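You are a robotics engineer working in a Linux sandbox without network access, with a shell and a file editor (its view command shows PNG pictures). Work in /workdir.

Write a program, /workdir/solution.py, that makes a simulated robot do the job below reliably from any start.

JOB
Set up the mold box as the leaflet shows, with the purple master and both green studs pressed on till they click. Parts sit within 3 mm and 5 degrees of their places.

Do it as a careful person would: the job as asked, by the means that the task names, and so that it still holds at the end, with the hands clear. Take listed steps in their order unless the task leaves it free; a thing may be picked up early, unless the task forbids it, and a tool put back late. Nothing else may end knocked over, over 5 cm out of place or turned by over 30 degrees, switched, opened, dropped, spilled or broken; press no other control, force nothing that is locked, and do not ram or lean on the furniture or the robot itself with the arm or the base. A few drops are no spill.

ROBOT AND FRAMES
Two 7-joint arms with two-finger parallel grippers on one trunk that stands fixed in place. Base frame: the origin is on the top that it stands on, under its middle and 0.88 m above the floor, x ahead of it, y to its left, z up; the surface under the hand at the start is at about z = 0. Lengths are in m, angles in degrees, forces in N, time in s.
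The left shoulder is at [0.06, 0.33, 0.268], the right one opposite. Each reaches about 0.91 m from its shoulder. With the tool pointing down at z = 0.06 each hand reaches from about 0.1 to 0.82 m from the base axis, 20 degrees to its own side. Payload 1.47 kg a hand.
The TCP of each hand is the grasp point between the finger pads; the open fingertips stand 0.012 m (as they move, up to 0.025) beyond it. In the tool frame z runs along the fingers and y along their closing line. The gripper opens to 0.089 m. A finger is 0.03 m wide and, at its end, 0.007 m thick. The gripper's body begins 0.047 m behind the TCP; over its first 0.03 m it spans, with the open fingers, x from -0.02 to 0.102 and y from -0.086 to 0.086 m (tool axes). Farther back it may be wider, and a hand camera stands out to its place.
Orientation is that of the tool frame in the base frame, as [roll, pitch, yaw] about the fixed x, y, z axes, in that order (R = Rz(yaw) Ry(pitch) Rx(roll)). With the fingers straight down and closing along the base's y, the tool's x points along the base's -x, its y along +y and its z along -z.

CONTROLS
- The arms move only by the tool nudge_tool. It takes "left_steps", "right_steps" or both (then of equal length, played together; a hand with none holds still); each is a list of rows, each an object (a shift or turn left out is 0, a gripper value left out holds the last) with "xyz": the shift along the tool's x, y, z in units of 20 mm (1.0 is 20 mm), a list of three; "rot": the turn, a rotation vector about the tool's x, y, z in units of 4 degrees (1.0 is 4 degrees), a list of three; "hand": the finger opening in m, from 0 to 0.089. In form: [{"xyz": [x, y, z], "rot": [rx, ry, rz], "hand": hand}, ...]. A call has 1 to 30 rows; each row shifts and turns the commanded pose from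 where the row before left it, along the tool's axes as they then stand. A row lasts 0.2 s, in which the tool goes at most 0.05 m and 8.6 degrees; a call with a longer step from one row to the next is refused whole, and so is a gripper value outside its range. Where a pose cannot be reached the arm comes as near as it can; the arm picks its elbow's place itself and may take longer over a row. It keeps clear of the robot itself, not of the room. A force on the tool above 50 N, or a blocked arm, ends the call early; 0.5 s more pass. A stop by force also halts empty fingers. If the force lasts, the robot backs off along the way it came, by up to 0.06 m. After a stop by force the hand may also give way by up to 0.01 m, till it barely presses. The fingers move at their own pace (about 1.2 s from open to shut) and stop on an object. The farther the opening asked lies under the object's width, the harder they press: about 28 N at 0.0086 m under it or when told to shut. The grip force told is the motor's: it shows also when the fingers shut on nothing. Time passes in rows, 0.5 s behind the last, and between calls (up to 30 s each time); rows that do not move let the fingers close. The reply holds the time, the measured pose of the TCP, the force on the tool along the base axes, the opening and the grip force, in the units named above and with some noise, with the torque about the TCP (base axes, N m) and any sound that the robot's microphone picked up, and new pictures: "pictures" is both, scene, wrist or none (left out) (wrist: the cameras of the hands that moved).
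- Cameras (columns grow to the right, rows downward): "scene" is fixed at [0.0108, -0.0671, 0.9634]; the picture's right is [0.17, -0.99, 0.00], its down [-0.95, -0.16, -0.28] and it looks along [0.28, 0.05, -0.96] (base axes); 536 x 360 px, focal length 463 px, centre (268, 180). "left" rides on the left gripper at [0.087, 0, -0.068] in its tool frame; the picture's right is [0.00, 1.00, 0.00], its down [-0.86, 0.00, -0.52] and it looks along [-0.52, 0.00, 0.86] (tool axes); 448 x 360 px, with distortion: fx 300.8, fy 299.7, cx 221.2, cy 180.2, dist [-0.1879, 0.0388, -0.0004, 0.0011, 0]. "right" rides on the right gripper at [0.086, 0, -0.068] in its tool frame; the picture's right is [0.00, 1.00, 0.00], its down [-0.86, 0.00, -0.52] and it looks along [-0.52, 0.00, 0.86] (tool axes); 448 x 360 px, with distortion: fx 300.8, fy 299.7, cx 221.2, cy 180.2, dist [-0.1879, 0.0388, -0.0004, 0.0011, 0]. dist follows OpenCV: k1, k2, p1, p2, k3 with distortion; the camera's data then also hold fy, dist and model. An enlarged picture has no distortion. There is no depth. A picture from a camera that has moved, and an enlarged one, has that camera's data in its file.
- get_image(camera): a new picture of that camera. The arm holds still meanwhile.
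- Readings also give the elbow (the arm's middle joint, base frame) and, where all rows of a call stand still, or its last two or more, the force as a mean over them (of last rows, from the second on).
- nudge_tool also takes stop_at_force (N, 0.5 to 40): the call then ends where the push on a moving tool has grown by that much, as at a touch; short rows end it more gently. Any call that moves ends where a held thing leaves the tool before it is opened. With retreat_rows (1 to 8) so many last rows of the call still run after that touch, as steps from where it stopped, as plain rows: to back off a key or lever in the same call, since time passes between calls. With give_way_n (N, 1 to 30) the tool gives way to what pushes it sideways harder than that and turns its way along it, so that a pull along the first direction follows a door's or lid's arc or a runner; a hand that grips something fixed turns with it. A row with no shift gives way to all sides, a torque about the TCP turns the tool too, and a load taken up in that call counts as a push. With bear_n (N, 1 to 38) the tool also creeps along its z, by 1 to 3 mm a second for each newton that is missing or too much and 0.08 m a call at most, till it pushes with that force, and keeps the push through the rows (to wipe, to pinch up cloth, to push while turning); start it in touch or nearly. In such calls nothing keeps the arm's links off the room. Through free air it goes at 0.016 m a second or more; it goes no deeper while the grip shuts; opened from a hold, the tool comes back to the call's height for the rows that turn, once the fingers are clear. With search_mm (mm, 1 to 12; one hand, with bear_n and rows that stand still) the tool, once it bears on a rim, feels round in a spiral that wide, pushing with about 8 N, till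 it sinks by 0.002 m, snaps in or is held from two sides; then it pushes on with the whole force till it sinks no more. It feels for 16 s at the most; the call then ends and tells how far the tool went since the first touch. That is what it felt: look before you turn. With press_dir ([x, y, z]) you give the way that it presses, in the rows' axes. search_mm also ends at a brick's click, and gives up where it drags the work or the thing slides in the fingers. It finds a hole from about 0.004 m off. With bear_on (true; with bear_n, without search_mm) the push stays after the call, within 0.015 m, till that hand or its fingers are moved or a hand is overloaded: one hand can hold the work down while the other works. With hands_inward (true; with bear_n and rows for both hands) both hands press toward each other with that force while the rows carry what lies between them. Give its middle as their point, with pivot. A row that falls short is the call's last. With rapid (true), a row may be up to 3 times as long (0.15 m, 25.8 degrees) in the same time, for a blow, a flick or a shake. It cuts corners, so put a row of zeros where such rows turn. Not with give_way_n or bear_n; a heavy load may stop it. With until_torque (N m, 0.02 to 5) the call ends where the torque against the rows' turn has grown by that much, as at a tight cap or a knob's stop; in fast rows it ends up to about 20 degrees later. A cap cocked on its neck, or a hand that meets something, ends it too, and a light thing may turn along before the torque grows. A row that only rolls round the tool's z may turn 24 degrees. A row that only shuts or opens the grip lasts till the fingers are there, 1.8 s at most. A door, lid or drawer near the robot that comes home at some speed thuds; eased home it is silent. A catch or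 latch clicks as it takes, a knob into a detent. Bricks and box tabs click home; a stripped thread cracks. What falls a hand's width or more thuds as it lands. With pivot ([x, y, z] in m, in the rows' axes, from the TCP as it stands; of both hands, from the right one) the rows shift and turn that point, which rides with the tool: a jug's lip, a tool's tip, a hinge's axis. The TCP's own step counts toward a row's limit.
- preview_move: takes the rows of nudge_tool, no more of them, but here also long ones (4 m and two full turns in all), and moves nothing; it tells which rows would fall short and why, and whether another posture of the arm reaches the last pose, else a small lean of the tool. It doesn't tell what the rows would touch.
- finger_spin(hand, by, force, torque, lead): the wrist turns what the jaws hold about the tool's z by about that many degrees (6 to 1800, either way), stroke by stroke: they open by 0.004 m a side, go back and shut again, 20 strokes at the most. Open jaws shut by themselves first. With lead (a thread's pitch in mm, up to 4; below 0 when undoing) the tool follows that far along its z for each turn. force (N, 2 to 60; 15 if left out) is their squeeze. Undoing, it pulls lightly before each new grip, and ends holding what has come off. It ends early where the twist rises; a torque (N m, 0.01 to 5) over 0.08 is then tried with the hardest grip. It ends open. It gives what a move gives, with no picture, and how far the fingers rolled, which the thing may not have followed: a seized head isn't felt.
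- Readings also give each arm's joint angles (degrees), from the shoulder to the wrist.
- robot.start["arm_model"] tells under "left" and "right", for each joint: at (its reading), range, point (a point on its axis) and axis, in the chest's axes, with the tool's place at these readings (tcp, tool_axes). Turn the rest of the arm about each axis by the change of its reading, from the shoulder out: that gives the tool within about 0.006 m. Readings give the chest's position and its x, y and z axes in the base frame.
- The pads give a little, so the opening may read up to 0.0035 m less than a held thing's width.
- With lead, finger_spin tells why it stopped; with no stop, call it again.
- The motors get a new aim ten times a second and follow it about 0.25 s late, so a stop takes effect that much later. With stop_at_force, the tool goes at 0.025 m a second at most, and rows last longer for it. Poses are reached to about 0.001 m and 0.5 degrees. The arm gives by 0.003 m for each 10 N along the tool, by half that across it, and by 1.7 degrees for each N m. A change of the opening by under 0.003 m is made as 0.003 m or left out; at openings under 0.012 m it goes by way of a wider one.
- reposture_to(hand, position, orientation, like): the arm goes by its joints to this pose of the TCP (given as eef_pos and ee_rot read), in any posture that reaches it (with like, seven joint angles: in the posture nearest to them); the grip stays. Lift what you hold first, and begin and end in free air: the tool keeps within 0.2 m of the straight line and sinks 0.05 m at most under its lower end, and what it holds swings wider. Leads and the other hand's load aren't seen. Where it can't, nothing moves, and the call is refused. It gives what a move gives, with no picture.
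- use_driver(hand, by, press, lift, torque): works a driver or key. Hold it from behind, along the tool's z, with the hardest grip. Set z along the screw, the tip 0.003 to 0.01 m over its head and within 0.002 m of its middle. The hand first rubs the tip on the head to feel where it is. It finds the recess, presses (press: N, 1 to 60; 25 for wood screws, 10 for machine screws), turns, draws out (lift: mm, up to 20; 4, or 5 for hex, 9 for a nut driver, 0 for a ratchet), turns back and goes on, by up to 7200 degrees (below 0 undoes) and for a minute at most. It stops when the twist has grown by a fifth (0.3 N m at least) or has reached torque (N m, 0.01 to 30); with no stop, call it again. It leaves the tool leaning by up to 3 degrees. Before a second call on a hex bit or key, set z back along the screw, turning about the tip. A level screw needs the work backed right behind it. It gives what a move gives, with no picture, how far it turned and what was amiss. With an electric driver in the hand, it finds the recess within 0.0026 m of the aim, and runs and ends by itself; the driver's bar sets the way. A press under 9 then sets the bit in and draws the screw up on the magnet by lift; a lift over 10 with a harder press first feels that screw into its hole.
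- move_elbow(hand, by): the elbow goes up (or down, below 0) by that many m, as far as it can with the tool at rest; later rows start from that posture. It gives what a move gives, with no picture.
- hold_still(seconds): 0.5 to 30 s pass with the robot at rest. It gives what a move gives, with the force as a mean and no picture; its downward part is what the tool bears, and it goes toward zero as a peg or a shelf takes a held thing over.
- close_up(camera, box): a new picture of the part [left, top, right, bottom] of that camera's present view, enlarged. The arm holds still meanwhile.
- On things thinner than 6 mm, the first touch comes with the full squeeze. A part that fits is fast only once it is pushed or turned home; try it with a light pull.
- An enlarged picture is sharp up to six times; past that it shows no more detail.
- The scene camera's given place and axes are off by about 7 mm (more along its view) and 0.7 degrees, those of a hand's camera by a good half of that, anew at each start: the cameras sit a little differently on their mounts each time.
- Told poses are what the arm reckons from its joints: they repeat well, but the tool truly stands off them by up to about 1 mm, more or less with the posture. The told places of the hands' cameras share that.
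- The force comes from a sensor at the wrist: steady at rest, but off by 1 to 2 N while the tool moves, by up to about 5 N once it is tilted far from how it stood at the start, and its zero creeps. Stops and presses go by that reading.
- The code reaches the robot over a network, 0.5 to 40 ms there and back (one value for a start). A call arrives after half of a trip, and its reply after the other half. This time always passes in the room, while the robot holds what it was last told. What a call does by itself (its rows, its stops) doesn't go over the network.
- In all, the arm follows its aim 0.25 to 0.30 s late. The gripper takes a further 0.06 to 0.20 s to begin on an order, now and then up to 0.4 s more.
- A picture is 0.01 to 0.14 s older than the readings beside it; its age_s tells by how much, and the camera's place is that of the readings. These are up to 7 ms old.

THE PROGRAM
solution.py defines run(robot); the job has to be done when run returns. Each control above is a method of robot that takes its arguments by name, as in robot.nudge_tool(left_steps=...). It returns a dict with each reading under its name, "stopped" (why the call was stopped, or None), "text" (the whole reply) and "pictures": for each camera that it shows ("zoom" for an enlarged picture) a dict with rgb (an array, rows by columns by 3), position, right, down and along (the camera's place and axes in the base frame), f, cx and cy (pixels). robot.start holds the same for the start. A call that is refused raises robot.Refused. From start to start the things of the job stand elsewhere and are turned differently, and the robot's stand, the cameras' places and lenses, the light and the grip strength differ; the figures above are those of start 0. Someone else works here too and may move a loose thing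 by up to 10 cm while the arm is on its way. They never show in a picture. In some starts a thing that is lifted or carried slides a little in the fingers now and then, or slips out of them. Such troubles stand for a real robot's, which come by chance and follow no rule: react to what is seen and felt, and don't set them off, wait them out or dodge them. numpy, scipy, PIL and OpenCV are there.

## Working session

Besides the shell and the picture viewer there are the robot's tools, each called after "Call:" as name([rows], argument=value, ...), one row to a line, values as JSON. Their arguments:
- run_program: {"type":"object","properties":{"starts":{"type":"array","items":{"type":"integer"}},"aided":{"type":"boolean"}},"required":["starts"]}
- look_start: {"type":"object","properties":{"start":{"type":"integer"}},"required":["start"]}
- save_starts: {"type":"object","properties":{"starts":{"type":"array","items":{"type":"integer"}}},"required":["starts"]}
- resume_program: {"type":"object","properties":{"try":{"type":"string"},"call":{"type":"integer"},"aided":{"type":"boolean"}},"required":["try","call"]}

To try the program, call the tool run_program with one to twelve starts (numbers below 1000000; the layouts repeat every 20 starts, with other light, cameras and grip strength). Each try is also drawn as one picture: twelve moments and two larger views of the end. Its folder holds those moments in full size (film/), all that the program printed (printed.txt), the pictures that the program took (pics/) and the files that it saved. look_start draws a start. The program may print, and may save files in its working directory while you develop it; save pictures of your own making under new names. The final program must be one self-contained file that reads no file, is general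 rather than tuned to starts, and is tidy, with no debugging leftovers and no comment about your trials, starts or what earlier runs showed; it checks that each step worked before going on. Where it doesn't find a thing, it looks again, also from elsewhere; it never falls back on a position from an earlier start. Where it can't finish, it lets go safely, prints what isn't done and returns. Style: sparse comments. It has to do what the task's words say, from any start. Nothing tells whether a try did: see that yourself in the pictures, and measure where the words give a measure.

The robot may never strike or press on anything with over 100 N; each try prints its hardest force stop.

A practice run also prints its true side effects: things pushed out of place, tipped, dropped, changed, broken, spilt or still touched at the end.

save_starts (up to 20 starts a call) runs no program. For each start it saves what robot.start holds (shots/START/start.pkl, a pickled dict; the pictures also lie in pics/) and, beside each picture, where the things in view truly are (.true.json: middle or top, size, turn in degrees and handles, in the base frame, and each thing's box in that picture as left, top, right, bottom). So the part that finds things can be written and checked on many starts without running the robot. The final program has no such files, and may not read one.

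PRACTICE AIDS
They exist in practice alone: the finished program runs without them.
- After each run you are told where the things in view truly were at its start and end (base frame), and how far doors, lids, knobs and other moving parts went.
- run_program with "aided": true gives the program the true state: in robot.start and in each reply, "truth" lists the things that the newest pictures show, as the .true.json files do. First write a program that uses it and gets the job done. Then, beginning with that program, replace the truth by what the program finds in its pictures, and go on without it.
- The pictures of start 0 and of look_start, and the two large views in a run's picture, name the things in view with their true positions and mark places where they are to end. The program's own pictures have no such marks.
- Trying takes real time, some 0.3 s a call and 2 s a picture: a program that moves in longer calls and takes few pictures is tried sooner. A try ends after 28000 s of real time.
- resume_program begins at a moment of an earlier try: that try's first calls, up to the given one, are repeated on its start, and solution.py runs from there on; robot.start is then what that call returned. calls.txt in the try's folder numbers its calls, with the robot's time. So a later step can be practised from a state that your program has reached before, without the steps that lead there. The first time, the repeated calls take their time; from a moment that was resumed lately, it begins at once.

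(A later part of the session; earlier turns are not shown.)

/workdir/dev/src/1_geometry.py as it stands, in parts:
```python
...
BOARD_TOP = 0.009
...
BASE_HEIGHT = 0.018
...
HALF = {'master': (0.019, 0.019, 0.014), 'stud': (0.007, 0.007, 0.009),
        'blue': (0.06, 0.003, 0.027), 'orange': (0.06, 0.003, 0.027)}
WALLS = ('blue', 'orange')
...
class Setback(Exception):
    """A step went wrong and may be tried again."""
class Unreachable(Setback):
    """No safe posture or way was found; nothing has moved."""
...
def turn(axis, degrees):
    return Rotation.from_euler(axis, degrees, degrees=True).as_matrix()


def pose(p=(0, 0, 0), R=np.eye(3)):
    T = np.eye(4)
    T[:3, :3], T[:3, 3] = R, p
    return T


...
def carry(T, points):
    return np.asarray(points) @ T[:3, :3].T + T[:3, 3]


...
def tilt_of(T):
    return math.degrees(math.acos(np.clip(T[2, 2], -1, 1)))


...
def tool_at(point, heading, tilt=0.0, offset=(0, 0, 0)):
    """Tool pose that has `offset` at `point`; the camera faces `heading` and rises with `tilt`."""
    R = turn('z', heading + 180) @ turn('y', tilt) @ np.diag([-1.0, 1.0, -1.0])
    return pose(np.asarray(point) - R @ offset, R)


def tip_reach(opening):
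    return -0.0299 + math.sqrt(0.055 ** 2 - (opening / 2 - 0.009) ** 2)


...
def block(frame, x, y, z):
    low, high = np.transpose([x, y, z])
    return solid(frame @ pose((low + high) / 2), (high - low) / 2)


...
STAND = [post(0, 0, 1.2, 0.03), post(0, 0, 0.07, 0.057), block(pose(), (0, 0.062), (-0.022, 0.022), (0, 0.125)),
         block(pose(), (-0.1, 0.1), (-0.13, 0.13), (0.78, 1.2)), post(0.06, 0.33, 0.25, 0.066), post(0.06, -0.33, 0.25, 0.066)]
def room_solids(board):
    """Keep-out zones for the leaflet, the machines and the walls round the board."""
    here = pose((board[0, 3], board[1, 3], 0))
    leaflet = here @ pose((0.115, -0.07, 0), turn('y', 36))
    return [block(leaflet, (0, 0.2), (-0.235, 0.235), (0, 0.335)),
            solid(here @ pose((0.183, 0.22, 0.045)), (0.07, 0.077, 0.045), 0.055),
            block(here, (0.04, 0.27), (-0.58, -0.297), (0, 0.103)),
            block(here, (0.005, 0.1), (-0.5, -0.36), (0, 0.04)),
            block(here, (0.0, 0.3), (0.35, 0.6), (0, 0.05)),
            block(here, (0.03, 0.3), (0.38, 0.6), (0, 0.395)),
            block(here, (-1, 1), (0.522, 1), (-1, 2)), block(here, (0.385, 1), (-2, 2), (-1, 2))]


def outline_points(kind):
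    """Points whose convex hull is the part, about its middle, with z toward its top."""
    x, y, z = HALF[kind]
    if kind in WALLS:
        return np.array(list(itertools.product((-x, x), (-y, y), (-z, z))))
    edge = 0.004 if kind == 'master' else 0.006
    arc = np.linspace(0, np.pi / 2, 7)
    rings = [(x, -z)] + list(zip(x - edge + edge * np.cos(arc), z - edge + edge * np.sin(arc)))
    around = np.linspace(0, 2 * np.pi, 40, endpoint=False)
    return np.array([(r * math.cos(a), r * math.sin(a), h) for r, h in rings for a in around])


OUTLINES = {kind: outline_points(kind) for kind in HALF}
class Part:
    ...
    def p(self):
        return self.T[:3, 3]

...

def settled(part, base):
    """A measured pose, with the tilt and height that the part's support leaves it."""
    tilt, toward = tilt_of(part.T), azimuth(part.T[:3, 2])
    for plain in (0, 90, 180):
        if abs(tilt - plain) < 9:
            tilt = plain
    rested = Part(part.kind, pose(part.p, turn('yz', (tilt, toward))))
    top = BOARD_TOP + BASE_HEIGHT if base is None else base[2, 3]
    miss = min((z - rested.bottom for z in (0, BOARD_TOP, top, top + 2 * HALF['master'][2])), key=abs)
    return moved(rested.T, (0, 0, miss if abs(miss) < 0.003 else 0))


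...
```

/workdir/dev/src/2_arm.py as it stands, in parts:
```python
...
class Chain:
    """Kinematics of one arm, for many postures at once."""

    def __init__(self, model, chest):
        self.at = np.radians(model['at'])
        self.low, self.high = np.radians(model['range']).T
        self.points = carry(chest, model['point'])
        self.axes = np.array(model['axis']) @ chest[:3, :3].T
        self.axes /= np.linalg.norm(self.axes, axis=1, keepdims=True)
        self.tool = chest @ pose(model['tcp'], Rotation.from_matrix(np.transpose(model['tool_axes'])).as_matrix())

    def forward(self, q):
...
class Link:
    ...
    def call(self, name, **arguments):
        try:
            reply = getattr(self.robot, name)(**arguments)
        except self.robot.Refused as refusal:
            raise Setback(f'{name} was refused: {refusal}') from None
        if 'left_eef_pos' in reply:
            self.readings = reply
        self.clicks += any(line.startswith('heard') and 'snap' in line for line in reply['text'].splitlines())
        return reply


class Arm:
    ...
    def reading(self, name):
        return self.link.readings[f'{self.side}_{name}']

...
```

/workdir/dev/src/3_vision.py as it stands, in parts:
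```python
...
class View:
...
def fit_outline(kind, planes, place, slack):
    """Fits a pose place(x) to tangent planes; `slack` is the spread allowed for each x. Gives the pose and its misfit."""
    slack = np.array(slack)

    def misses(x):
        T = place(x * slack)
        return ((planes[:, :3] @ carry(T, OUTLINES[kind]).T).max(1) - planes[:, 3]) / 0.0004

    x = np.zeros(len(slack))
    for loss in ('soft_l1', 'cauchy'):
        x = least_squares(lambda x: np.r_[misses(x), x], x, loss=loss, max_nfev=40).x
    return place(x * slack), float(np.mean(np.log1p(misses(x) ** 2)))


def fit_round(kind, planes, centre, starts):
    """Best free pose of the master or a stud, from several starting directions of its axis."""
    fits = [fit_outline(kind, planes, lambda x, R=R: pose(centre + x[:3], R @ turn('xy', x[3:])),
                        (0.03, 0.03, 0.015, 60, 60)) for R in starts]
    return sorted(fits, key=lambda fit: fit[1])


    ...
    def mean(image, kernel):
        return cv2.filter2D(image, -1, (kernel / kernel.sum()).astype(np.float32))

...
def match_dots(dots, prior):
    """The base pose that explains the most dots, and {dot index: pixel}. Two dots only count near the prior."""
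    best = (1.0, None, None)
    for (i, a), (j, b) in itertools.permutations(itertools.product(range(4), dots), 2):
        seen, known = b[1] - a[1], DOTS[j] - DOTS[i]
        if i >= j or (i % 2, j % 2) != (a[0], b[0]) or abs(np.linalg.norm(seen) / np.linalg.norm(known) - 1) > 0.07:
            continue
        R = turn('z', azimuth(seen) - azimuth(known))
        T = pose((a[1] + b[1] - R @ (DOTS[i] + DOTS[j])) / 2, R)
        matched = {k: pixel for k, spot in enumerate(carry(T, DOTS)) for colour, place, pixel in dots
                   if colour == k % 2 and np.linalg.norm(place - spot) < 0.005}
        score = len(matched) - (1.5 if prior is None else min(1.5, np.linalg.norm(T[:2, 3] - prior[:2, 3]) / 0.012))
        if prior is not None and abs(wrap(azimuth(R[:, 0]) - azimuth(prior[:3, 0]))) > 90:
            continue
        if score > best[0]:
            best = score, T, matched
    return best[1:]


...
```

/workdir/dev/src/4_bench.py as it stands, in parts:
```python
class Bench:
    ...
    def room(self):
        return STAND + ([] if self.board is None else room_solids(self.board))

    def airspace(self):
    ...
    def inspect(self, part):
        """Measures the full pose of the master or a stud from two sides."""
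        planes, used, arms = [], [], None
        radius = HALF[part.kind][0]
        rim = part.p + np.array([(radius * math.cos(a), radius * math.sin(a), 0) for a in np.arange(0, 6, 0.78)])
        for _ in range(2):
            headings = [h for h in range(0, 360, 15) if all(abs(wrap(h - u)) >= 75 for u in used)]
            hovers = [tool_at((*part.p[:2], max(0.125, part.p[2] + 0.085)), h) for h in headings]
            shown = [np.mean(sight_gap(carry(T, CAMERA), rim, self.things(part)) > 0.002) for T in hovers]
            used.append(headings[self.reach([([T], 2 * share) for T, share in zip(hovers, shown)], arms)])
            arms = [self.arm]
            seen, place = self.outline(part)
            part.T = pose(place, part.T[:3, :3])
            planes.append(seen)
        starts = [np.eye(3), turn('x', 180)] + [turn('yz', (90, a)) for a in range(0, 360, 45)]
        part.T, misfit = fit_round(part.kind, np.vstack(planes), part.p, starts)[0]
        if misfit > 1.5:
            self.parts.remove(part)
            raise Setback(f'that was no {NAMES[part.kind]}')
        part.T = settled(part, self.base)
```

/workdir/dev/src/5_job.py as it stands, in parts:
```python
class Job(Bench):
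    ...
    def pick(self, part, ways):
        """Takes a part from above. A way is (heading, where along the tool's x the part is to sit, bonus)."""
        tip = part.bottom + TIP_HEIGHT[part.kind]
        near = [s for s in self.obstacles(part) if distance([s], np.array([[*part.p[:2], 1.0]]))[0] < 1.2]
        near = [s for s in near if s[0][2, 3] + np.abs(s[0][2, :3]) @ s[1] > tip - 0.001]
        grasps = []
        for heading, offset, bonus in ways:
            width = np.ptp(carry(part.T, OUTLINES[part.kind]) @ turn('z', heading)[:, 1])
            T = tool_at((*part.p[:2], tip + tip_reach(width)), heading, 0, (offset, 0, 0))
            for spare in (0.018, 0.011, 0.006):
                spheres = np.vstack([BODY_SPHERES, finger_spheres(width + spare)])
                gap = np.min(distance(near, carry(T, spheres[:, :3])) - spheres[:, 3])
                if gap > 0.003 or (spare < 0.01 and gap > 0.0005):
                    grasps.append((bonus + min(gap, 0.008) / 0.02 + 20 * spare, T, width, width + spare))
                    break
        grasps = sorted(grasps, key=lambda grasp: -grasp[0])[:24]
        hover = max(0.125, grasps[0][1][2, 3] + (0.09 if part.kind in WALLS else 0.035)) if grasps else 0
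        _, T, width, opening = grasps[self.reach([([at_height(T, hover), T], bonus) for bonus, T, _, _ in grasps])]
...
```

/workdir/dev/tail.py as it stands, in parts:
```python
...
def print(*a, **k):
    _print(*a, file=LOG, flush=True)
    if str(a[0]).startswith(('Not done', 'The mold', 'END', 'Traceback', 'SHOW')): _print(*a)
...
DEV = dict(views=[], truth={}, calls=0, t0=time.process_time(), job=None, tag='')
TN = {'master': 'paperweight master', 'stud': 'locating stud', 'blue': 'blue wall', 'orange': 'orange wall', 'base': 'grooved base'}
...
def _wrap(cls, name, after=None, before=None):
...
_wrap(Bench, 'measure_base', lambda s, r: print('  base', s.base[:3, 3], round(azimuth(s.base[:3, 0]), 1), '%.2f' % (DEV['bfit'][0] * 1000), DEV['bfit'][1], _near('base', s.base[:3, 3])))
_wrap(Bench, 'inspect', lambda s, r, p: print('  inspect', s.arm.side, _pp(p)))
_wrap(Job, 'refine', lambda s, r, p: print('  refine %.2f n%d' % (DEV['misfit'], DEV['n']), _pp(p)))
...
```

```bash
cd /workdir/dev; python3 - <<'EOF'
def sub(f,a,b,n=1):
    s=open(f).read(); assert s.count(a)>=1,(f,a); open(f,'w').write(s.replace(a,b) if n==0 else s.replace(a,b,n))
G,A,V,B,J=['src/'+x for x in ('1_geometry.py','2_arm.py','3_vision.py','4_bench.py','5_job.py')]
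sub(G,"block(here, (-1, 1), (0.522, 1), (-1, 2)),","block(here, (0.225, 1), (-2, 2), (0.42, 2)),\n            block(here, (-1, 1), (0.522, 1), (-1, 2)),")
sub(G,"edge = 0.004 if kind == 'master' else 0.006","edge = 0.005")
sub(A,"        self.low, self.high = np.radians(model['range']).T\n","        low, high = np.radians(model['range']).T\n        self.low, self.high = np.maximum(low, self.PLAIN[0]), np.minimum(high, self.PLAIN[1])\n")
sub(A,'''    """Kinematics of one arm, for many postures at once."""
''','''    """Kinematics of one arm, for many postures at once."""
    PLAIN = np.radians([[-110, -84, -120, 20, -136, -2, -180], [150, 90, 120, 177, 136, 165, 180]])
''')
sub(A,"raise Setback(f'{name} was refused","raise Unreachable(f'{name} was refused")
sub(V,"- 1) > 0.07:","- 1) > 0.12:")
sub(V,"np.linalg.norm(place - spot) < 0.005}","np.linalg.norm(place - spot) < 0.008}")
sub(V,'''    slack = np.array(slack)

''','''    slack = np.array(slack)
    if kind in WALLS:
        # A wall's foot is hidden or tinted by what it stands in.
        corners = carry(place(0 * slack), OUTLINES[kind])
        planes = planes[corners[(planes[:, :3] @ corners.T).argmax(1), 2] > corners[:, 2].mean()]

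''')
sub(V,'''    return sorted(fits, key=lambda fit: fit[1])
''','''    return sorted(fits, key=lambda fit: fit[1] + 80 * min(0.004, abs(footing(Part(kind, fit[0])))))
''')
sub(G,'''def settled(part, base):''','''def footing(part):
    """How far the part is from resting on the table, the board, the base or the seated master."""
    top = BOARD_TOP + BASE_HEIGHT
    return min((z - part.bottom for z in (0, BOARD_TOP, top, top + 2 * HALF['master'][2])), key=abs)


def settled(part):''')
sub(G,'''    top = BOARD_TOP + BASE_HEIGHT if base is None else base[2, 3]
    miss = min((z - rested.bottom for z in (0, BOARD_TOP, top, top + 2 * HALF['master'][2])), key=abs)
''','''    miss = footing(rested)
''')
sub(B,"settled(part, self.base)","settled(part)")
sub(B,"return STAND + ([] if self.board is None else room_solids(self.board))","return STAND + ([block(pose(), (0.47, 1), (-2, 2), (0.42, 2))] if self.board is None else room_solids(self.board))")
sub(B,"[:3]:\n            if self.board","[:5]:\n            if self.board")
sub(J,'''        for heading, offset, bonus in ways:
            width = np.ptp(carry(part.T, OUTLINES[part.kind]) @ turn('z', heading)[:, 1])
            T = tool_at((*part.p[:2], tip + tip_reach(width)), heading, 0, (offset, 0, 0))
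''','''        for (heading, offset, bonus), tilt in itertools.product(ways, (0, -18, 18) if part.kind in WALLS else (0,)):
            width = np.ptp(carry(part.T, OUTLINES[part.kind]) @ turn('z', heading)[:, 1])
            T = tool_at((*part.p[:2], tip + tip_reach(width)), heading, tilt, (offset, 0, 0))
            bonus -= abs(tilt) / 15
''')
s=open('tail.py').read()
s=s.replace('''_wrap(Bench, 'inspect',''','''def _held(s, r):
    a = s.arm
    if a.held:
        c = [t for t in DEV['truth'].get('now', []) if t['name'] == TN[a.held.kind]]
        E = a.pose @ a.in_hand
        if c:
            t = min(c, key=lambda t: np.linalg.norm(np.array(t['centre']) - E[:3, 3]))
            print('  HELD', a.held.kind, 'true-exp(tool)', (a.pose[:3, :3].T @ (t['centre'] - E[:3, 3]) * 1000).round(1), 'tilt', t['tilt'], 'exp %.0f' % tilt_of(E), 'w', a.opening, 'gf', a.reading('gripper_force'))
        else: print('  HELD', a.held.kind, 'not in view', a.opening)
_wrap(Bench, 'measure_base', _held)
_wrap(Bench, 'inspect',''',1)
open('tail.py','w').write(s)
EOF
./build.sh
```

```text
1245 main.py
```

Call:
run_program(starts=[0,5,6,7], aided=true)

```text
start 0: the program ran to its end; ended at 356 s after 262 calls; force stops 0; side effects: none; picture: runs/012_start0/film.png
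truly, at the start (base frame, m): grooved base middle [0.288, 0.028, 0.022], turned -92.0 degrees; blue wall middle [0.261, 0.284, 0.036], turned -2.0 degrees; orange wall middle [0.281, -0.166, 0.036], turned -2.0 degrees; blue wall middle [0.259, 0.224, 0.036], turned -2.0 degrees; orange wall middle [0.279, -0.226, 0.036], turned -2.0 degrees; paperweight master middle [0.179, -0.002, 0.023], turned -149.0 degrees; locating stud middle [0.21, 0.152, 0.016], turned 177.0 degrees; locating stud middle [0.341, -0.079, 0.016], turned -3.0 degrees; paint shaker rubber cup middle [0.453, 0.23, 0.082], slid to -0.0 (shut 0.0, open 0.004); paint shaker plug middle [0.673, 0.15, 0.24], turned -90.0 degrees; paint shaker middle [0.453, 0.23, 0.035], turned -90.0 degrees; paint shaker cord middle [0.627, 0.167, 0.062]; mold box leaflet middle [0.495, -0.06, 0.133], turned -90.0 degrees; resin stirrer head middle [0.396, 0.45, 0.299], slid to 0.0 (shut 0.0, open 0.11); ultraviolet lamp middle [0.418, -0.42, 0.048], turned -90.0 degrees; resin stirrer paddle middle [0.348, 0.45, 0.184], turned to 0.0 degrees (shut 0.0, open 360.0)
truly, at the end (base frame, m): grooved base middle [0.289, 0.029, 0.022], turned -92.0 degrees; blue wall middle [0.261, 0.284, 0.036], turned -2.0 degrees; orange wall middle [0.281, -0.166, 0.036], turned -2.0 degrees; blue wall middle [0.259, 0.225, 0.036], turned -2.0 degrees; orange wall middle [0.279, -0.226, 0.036], turned -2.0 degrees; paperweight master middle [0.289, 0.029, 0.041], turned -164.0 degrees; locating stud middle [0.313, 0.002, 0.036], turned -72.0 degrees; locating stud middle [0.264, 0.055, 0.036], turned 130.0 degrees; resin stirrer paddle middle [0.348, 0.45, 0.184], turned to 0.0 degrees (shut 0.0, open 360.0); resin stirrer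 head middle [0.396, 0.45, 0.299], slid to 0.0 (shut 0.0, open 0.11); paint shaker rubber cup middle [0.453, 0.23, 0.082], slid to -0.0 (shut 0.0, open 0.004); resin stirrer power switch middle [0.399, 0.398, 0.035], turned to -0.0 degrees (shut 0.0, open 40.0); solvent pad middle [0.218, 0.46, 0.012], turned -90.0 degrees; resin stirrer middle [0.383, 0.45, 0.185], turned -90.0 degrees; paint shaker middle [0.453, 0.23, 0.035], turned -90.0 degrees; ultraviolet lamp start button middle [0.368, -0.485, 0.1], slid to -0.0 (shut 0.0, open 0.003)
truly, parts that move: paint shaker rubber cup slides from 0 (shut) to 4 (open) mm: -0 at the start, -0 to -0 on the way, -0 at the end; resin stirrer head slides from 0 (shut) to 110 (open) mm: 0 at the start, 0 to 0 on the way, 0 at the end; resin stirrer paddle turns from 0 (shut) to 360 (open) degrees: 0 at the start, 0 to 0 on the way, 0 at the end; resin stirrer power switch turns from 0 (shut) to 40 (open) degrees: -0 at the start, -0 to -0 on the way, -0 at the end; ultraviolet lamp tray slides from 0 (shut) to 130 (open) mm: 0 at the start, 0 to 0 on the way, 0 at the end; ultraviolet lamp start button slides from 0 (shut) to 3 (open) mm: -0 at the start, -0 to -0 on the way, -0 at the end; resin bench first stack first drawer slides from 0 (shut) to 380 (open) mm: 0 at the start, 0 to 0 on the way, 0 at the end
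Not done: no loose blue wall was found
END calls 262 views 49 cpu 8

start 5: the program ran to its end; ended at 324 s after 239 calls; force stops 2, the hardest at 53 N; side effects: none; picture: runs/012_start5/film.png
truly, at the start (base frame, m): grooved base middle [0.291, 0.111, 0.022], turned -90.0 degrees; blue wall middle [0.255, 0.366, 0.036], turned 0.0 degrees; orange wall middle [0.291, -0.084, 0.036], turned 0.0 degrees; blue wall middle [0.255, 0.306, 0.036], turned 0.0 degrees; orange wall middle [0.291, -0.144, 0.036], turned 0.0 degrees; paperweight master middle [0.217, -0.022, 0.023], turned 140.0 degrees; locating stud middle [0.334, -0.047, 0.016], turned 105.0 degrees; locating stud middle [0.268, 0.276, 0.016], turned -41.0 degrees; paint shaker plug middle [0.673, 0.25, 0.24], turned -90.0 degrees; paint shaker rubber cup middle [0.453, 0.33, 0.082], slid to -0.0 (shut 0.0, open 0.004); mold box leaflet middle [0.512, 0.037, 0.133], turned -89.0 degrees; paint shaker middle [0.453, 0.33, 0.035], turned -90.0 degrees; paint shaker cord middle [0.627, 0.267, 0.062]; mold making board middle [0.276, 0.111, 0.01], turned -90.0 degrees; ultraviolet lamp middle [0.418, -0.32, 0.048], turned -90.0 degrees; ultraviolet lamp start button middle [0.368, -0.385, 0.1], slid to -0.0 (shut 0.0, open 0.003)
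truly, at the end (base frame, m): grooved base middle [0.287, 0.114, 0.022], turned -90.0 degrees; blue wall middle [0.255, 0.365, 0.036], turned 0.0 degrees; orange wall middle [0.291, -0.084, 0.036], turned 0.0 degrees; blue wall middle [0.255, 0.306, 0.036], turned 0.0 degrees; orange wall middle [0.291, -0.144, 0.036], turned 0.0 degrees; paperweight master middle [0.287, 0.114, 0.041], turned 156.0 degrees; locating stud middle [0.261, 0.139, 0.036], turned -54.0 degrees; locating stud middle [0.287, 0.112, 0.064], turned -156.0 degrees; mold making board middle [0.276, 0.111, 0.01], turned -90.0 degrees; mold box leaflet middle [0.512, 0.037, 0.133], turned -89.0 degrees; paint shaker rubber cup middle [0.453, 0.33, 0.082], slid to -0.0 (shut 0.0, open 0.004); paint shaker middle [0.453, 0.33, 0.035], turned -90.0 degrees; ultraviolet lamp start button middle [0.368, -0.385, 0.1], slid to -0.0 (shut 0.0, open 0.003); paint shaker cord middle [0.627, 0.267, 0.062]; ultraviolet lamp middle [0.418, -0.32, 0.048], turned -90.0 degrees; resin stirrer power switch middle [0.399, 0.498, 0.035], turned to -0.0 degrees (shut 0.0, open 40.0)
truly, parts that move: paint shaker rubber cup slides from 0 (shut) to 4 (open) mm: -0 at the start, -0 to -0 on the way, -0 at the end; ultraviolet lamp start button slides from 0 (shut) to 3 (open) mm: -0 at the start, -0 to -0 on the way, -0 at the end; resin stirrer head slides from 0 (shut) to 110 (open) mm: 0 at the start, 0 to 0 on the way, 0 at the end; resin stirrer paddle turns from 0 (shut) to 360 (open) degrees: 0 at the start, 0 to 0 on the way, 0 at the end; ultraviolet lamp tray slides from 0 (shut) to 130 (open) mm: 0 at the start, 0 to 0 on the way, 0 at the end; resin stirrer power switch turns from 0 (shut) to 40 (open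) degrees: -0 at the start, -0 to -0 on the way, -0 at the end
Not done: too many setbacks
END calls 239 views 50 cpu 10

start 6: the program ran to its end; ended at 244 s after 175 calls; force stops 1, the hardest at 51 N; side effects: none; picture: runs/012_start6/film.png
truly, at the start (base frame, m): grooved base middle [0.28, 0.032, 0.022], turned 2.0 degrees; blue wall middle [0.253, 0.257, 0.036], turned -1.0 degrees; orange wall middle [0.283, -0.193, 0.036], turned -1.0 degrees; blue wall middle [0.253, 0.197, 0.036], turned -1.0 degrees; orange wall middle [0.282, -0.253, 0.036], turned -1.0 degrees; paperweight master middle [0.323, -0.118, 0.023], turned 147.0 degrees; locating stud middle [0.358, 0.178, 0.016], turned 147.0 degrees; locating stud middle [0.291, 0.17, 0.016], turned -81.0 degrees; paint shaker rubber cup middle [0.453, 0.23, 0.082], slid to -0.0 (shut 0.0, open 0.004); ultraviolet lamp middle [0.418, -0.42, 0.048], turned -90.0 degrees; paint shaker plug middle [0.673, 0.15, 0.24], turned -90.0 degrees; ultraviolet lamp start button middle [0.368, -0.485, 0.1], slid to -0.0 (shut 0.0, open 0.003); mold box leaflet middle [0.509, -0.081, 0.133], turned -91.0 degrees; ultraviolet lamp tray middle [0.375, -0.42, 0.019], slid to 0.0 (shut 0.0, open 0.13); paint shaker middle [0.453, 0.23, 0.035], turned -90.0 degrees; mold making board middle [0.271, 0.002, 0.01], turned -91.0 degrees
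truly, at the end (base frame, m): grooved base middle [0.286, 0.036, 0.022], turned 1.0 degrees; blue wall middle [0.254, 0.257, 0.036], turned -1.0 degrees; orange wall middle [0.283, -0.193, 0.036], turned -1.0 degrees; blue wall middle [0.253, 0.197, 0.036], turned -1.0 degrees; orange wall middle [0.282, -0.253, 0.036], turned -1.0 degrees; paperweight master middle [0.286, 0.036, 0.041], turned 176.0 degrees; locating stud middle [0.359, 0.179, 0.016], turned 57.0 degrees; locating stud middle [0.311, 0.062, 0.036], turned -20.0 degrees; paint shaker middle [0.453, 0.23, 0.035], turned -90.0 degrees; mold making board middle [0.271, 0.002, 0.01], turned -91.0 degrees; paint shaker cord middle [0.627, 0.167, 0.062]; resin stirrer middle [0.383, 0.45, 0.185], turned -90.0 degrees; mold box leaflet middle [0.509, -0.081, 0.133], turned -91.0 degrees; resin stirrer cord middle [0.622, 0.366, 0.061]; solvent pad middle [0.218, 0.46, 0.012], turned -90.0 degrees; ultraviolet lamp start button middle [0.368, -0.485, 0.1], slid to -0.0 (shut 0.0, open 0.003)
truly, parts that move: paint shaker rubber cup slides from 0 (shut) to 4 (open) mm: -0 at the start, -0 to -0 on the way, -0 at the end; ultraviolet lamp start button slides from 0 (shut) to 3 (open) mm: -0 at the start, -0 to -0 on the way, -0 at the end; ultraviolet lamp tray slides from 0 (shut) to 130 (open) mm: 0 at the start, 0 to 0 on the way, 0 at the end; resin stirrer power switch turns from 0 (shut) to 40 (open) degrees: -0 at the start, -0 to -0 on the way, -0 at the end
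Not done: too many setbacks
END calls 175 views 45 cpu 8

start 7: the program ran to its end; ended at 280 s after 202 calls; force stops 0; side effects: none; picture: runs/012_start7/film.png
truly, at the start (base frame, m): grooved base middle [0.3, -0.01, 0.022], turned -90.0 degrees; blue wall middle [0.265, 0.245, 0.036], turned 0.0 degrees; orange wall middle [0.299, -0.205, 0.036], turned 0.0 degrees; blue wall middle [0.265, 0.185, 0.036], turned 0.0 degrees; orange wall middle [0.299, -0.265, 0.036], turned 0.0 degrees; paperweight master middle [0.224, -0.155, 0.023], turned -79.0 degrees; locating stud middle [0.163, 0.195, 0.007], turned -111.0 degrees; locating stud middle [0.334, -0.103, 0.016], turned -49.0 degrees; paint shaker plug middle [0.673, 0.15, 0.24], turned -90.0 degrees; paint shaker rubber cup middle [0.453, 0.23, 0.082], slid to -0.0 (shut 0.0, open 0.004); mold box leaflet middle [0.517, -0.073, 0.133], turned -88.0 degrees; paint shaker middle [0.453, 0.23, 0.035], turned -90.0 degrees; paint shaker cord middle [0.627, 0.167, 0.062]; mold making board middle [0.285, -0.01, 0.01], turned -90.0 degrees; ultraviolet lamp middle [0.418, -0.42, 0.048], turned -90.0 degrees; ultraviolet lamp start button middle [0.368, -0.485, 0.1], slid to -0.0 (shut 0.0, open 0.003)
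truly, at the end (base frame, m): grooved base middle [0.3, -0.01, 0.022], turned -90.0 degrees; blue wall middle [0.265, 0.245, 0.036], turned 0.0 degrees; orange wall middle [0.299, -0.205, 0.036], turned 0.0 degrees; blue wall middle [0.265, 0.188, 0.036], turned 0.0 degrees; orange wall middle [0.299, -0.265, 0.036], turned 0.0 degrees; paperweight master middle [0.3, -0.01, 0.041], turned -55.0 degrees; locating stud middle [0.244, 0.15, 0.016], turned 90.0 degrees; locating stud middle [0.275, 0.016, 0.036], turned 111.0 degrees; mold making board middle [0.285, -0.01, 0.01], turned -90.0 degrees; resin stirrer head middle [0.396, 0.45, 0.299], slid to 0.0 (shut 0.0, open 0.11); paint shaker rubber cup middle [0.453, 0.23, 0.082], slid to -0.0 (shut 0.0, open 0.004); paint shaker middle [0.453, 0.23, 0.035], turned -90.0 degrees; resin stirrer paddle middle [0.348, 0.45, 0.184], turned to 0.0 degrees (shut 0.0, open 360.0); resin bench first stack first drawer middle [0.119, 0.326, -0.134], slid to 0.0 (shut 0.0, open 0.38); solvent pad middle [0.218, 0.46, 0.012], turned -90.0 degrees; mold box leaflet middle [0.517, -0.073, 0.133], turned -88.0 degrees
truly, parts that move: paint shaker rubber cup slides from 0 (shut) to 4 (open) mm: -0 at the start, -0 to -0 on the way, -0 at the end; ultraviolet lamp start button slides from 0 (shut) to 3 (open) mm: -0 at the start, -0 to -0 on the way, -0 at the end; ultraviolet lamp tray slides from 0 (shut) to 130 (open) mm: 0 at the start, 0 to 0 on the way, 0 at the end; resin stirrer power switch turns from 0 (shut) to 40 (open) degrees: -0 at the start, -0 to -0 on the way, -0 at the end; resin bench first stack first drawer slides from 0 (shut) to 380 (open) mm: 0 at the start, 0 to 0 on the way, 0 at the end; resin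 stirrer head slides from 0 (shut) to 110 (open) mm: 0 at the start, 0 to 0 on the way, 0 at the end; resin stirrer paddle turns from 0 (shut) to 360 (open) degrees: 0 at the start, 0 to 0 on the way, 0 at the end
Not done: too many setbacks
END calls 202 views 52 cpu 9
```

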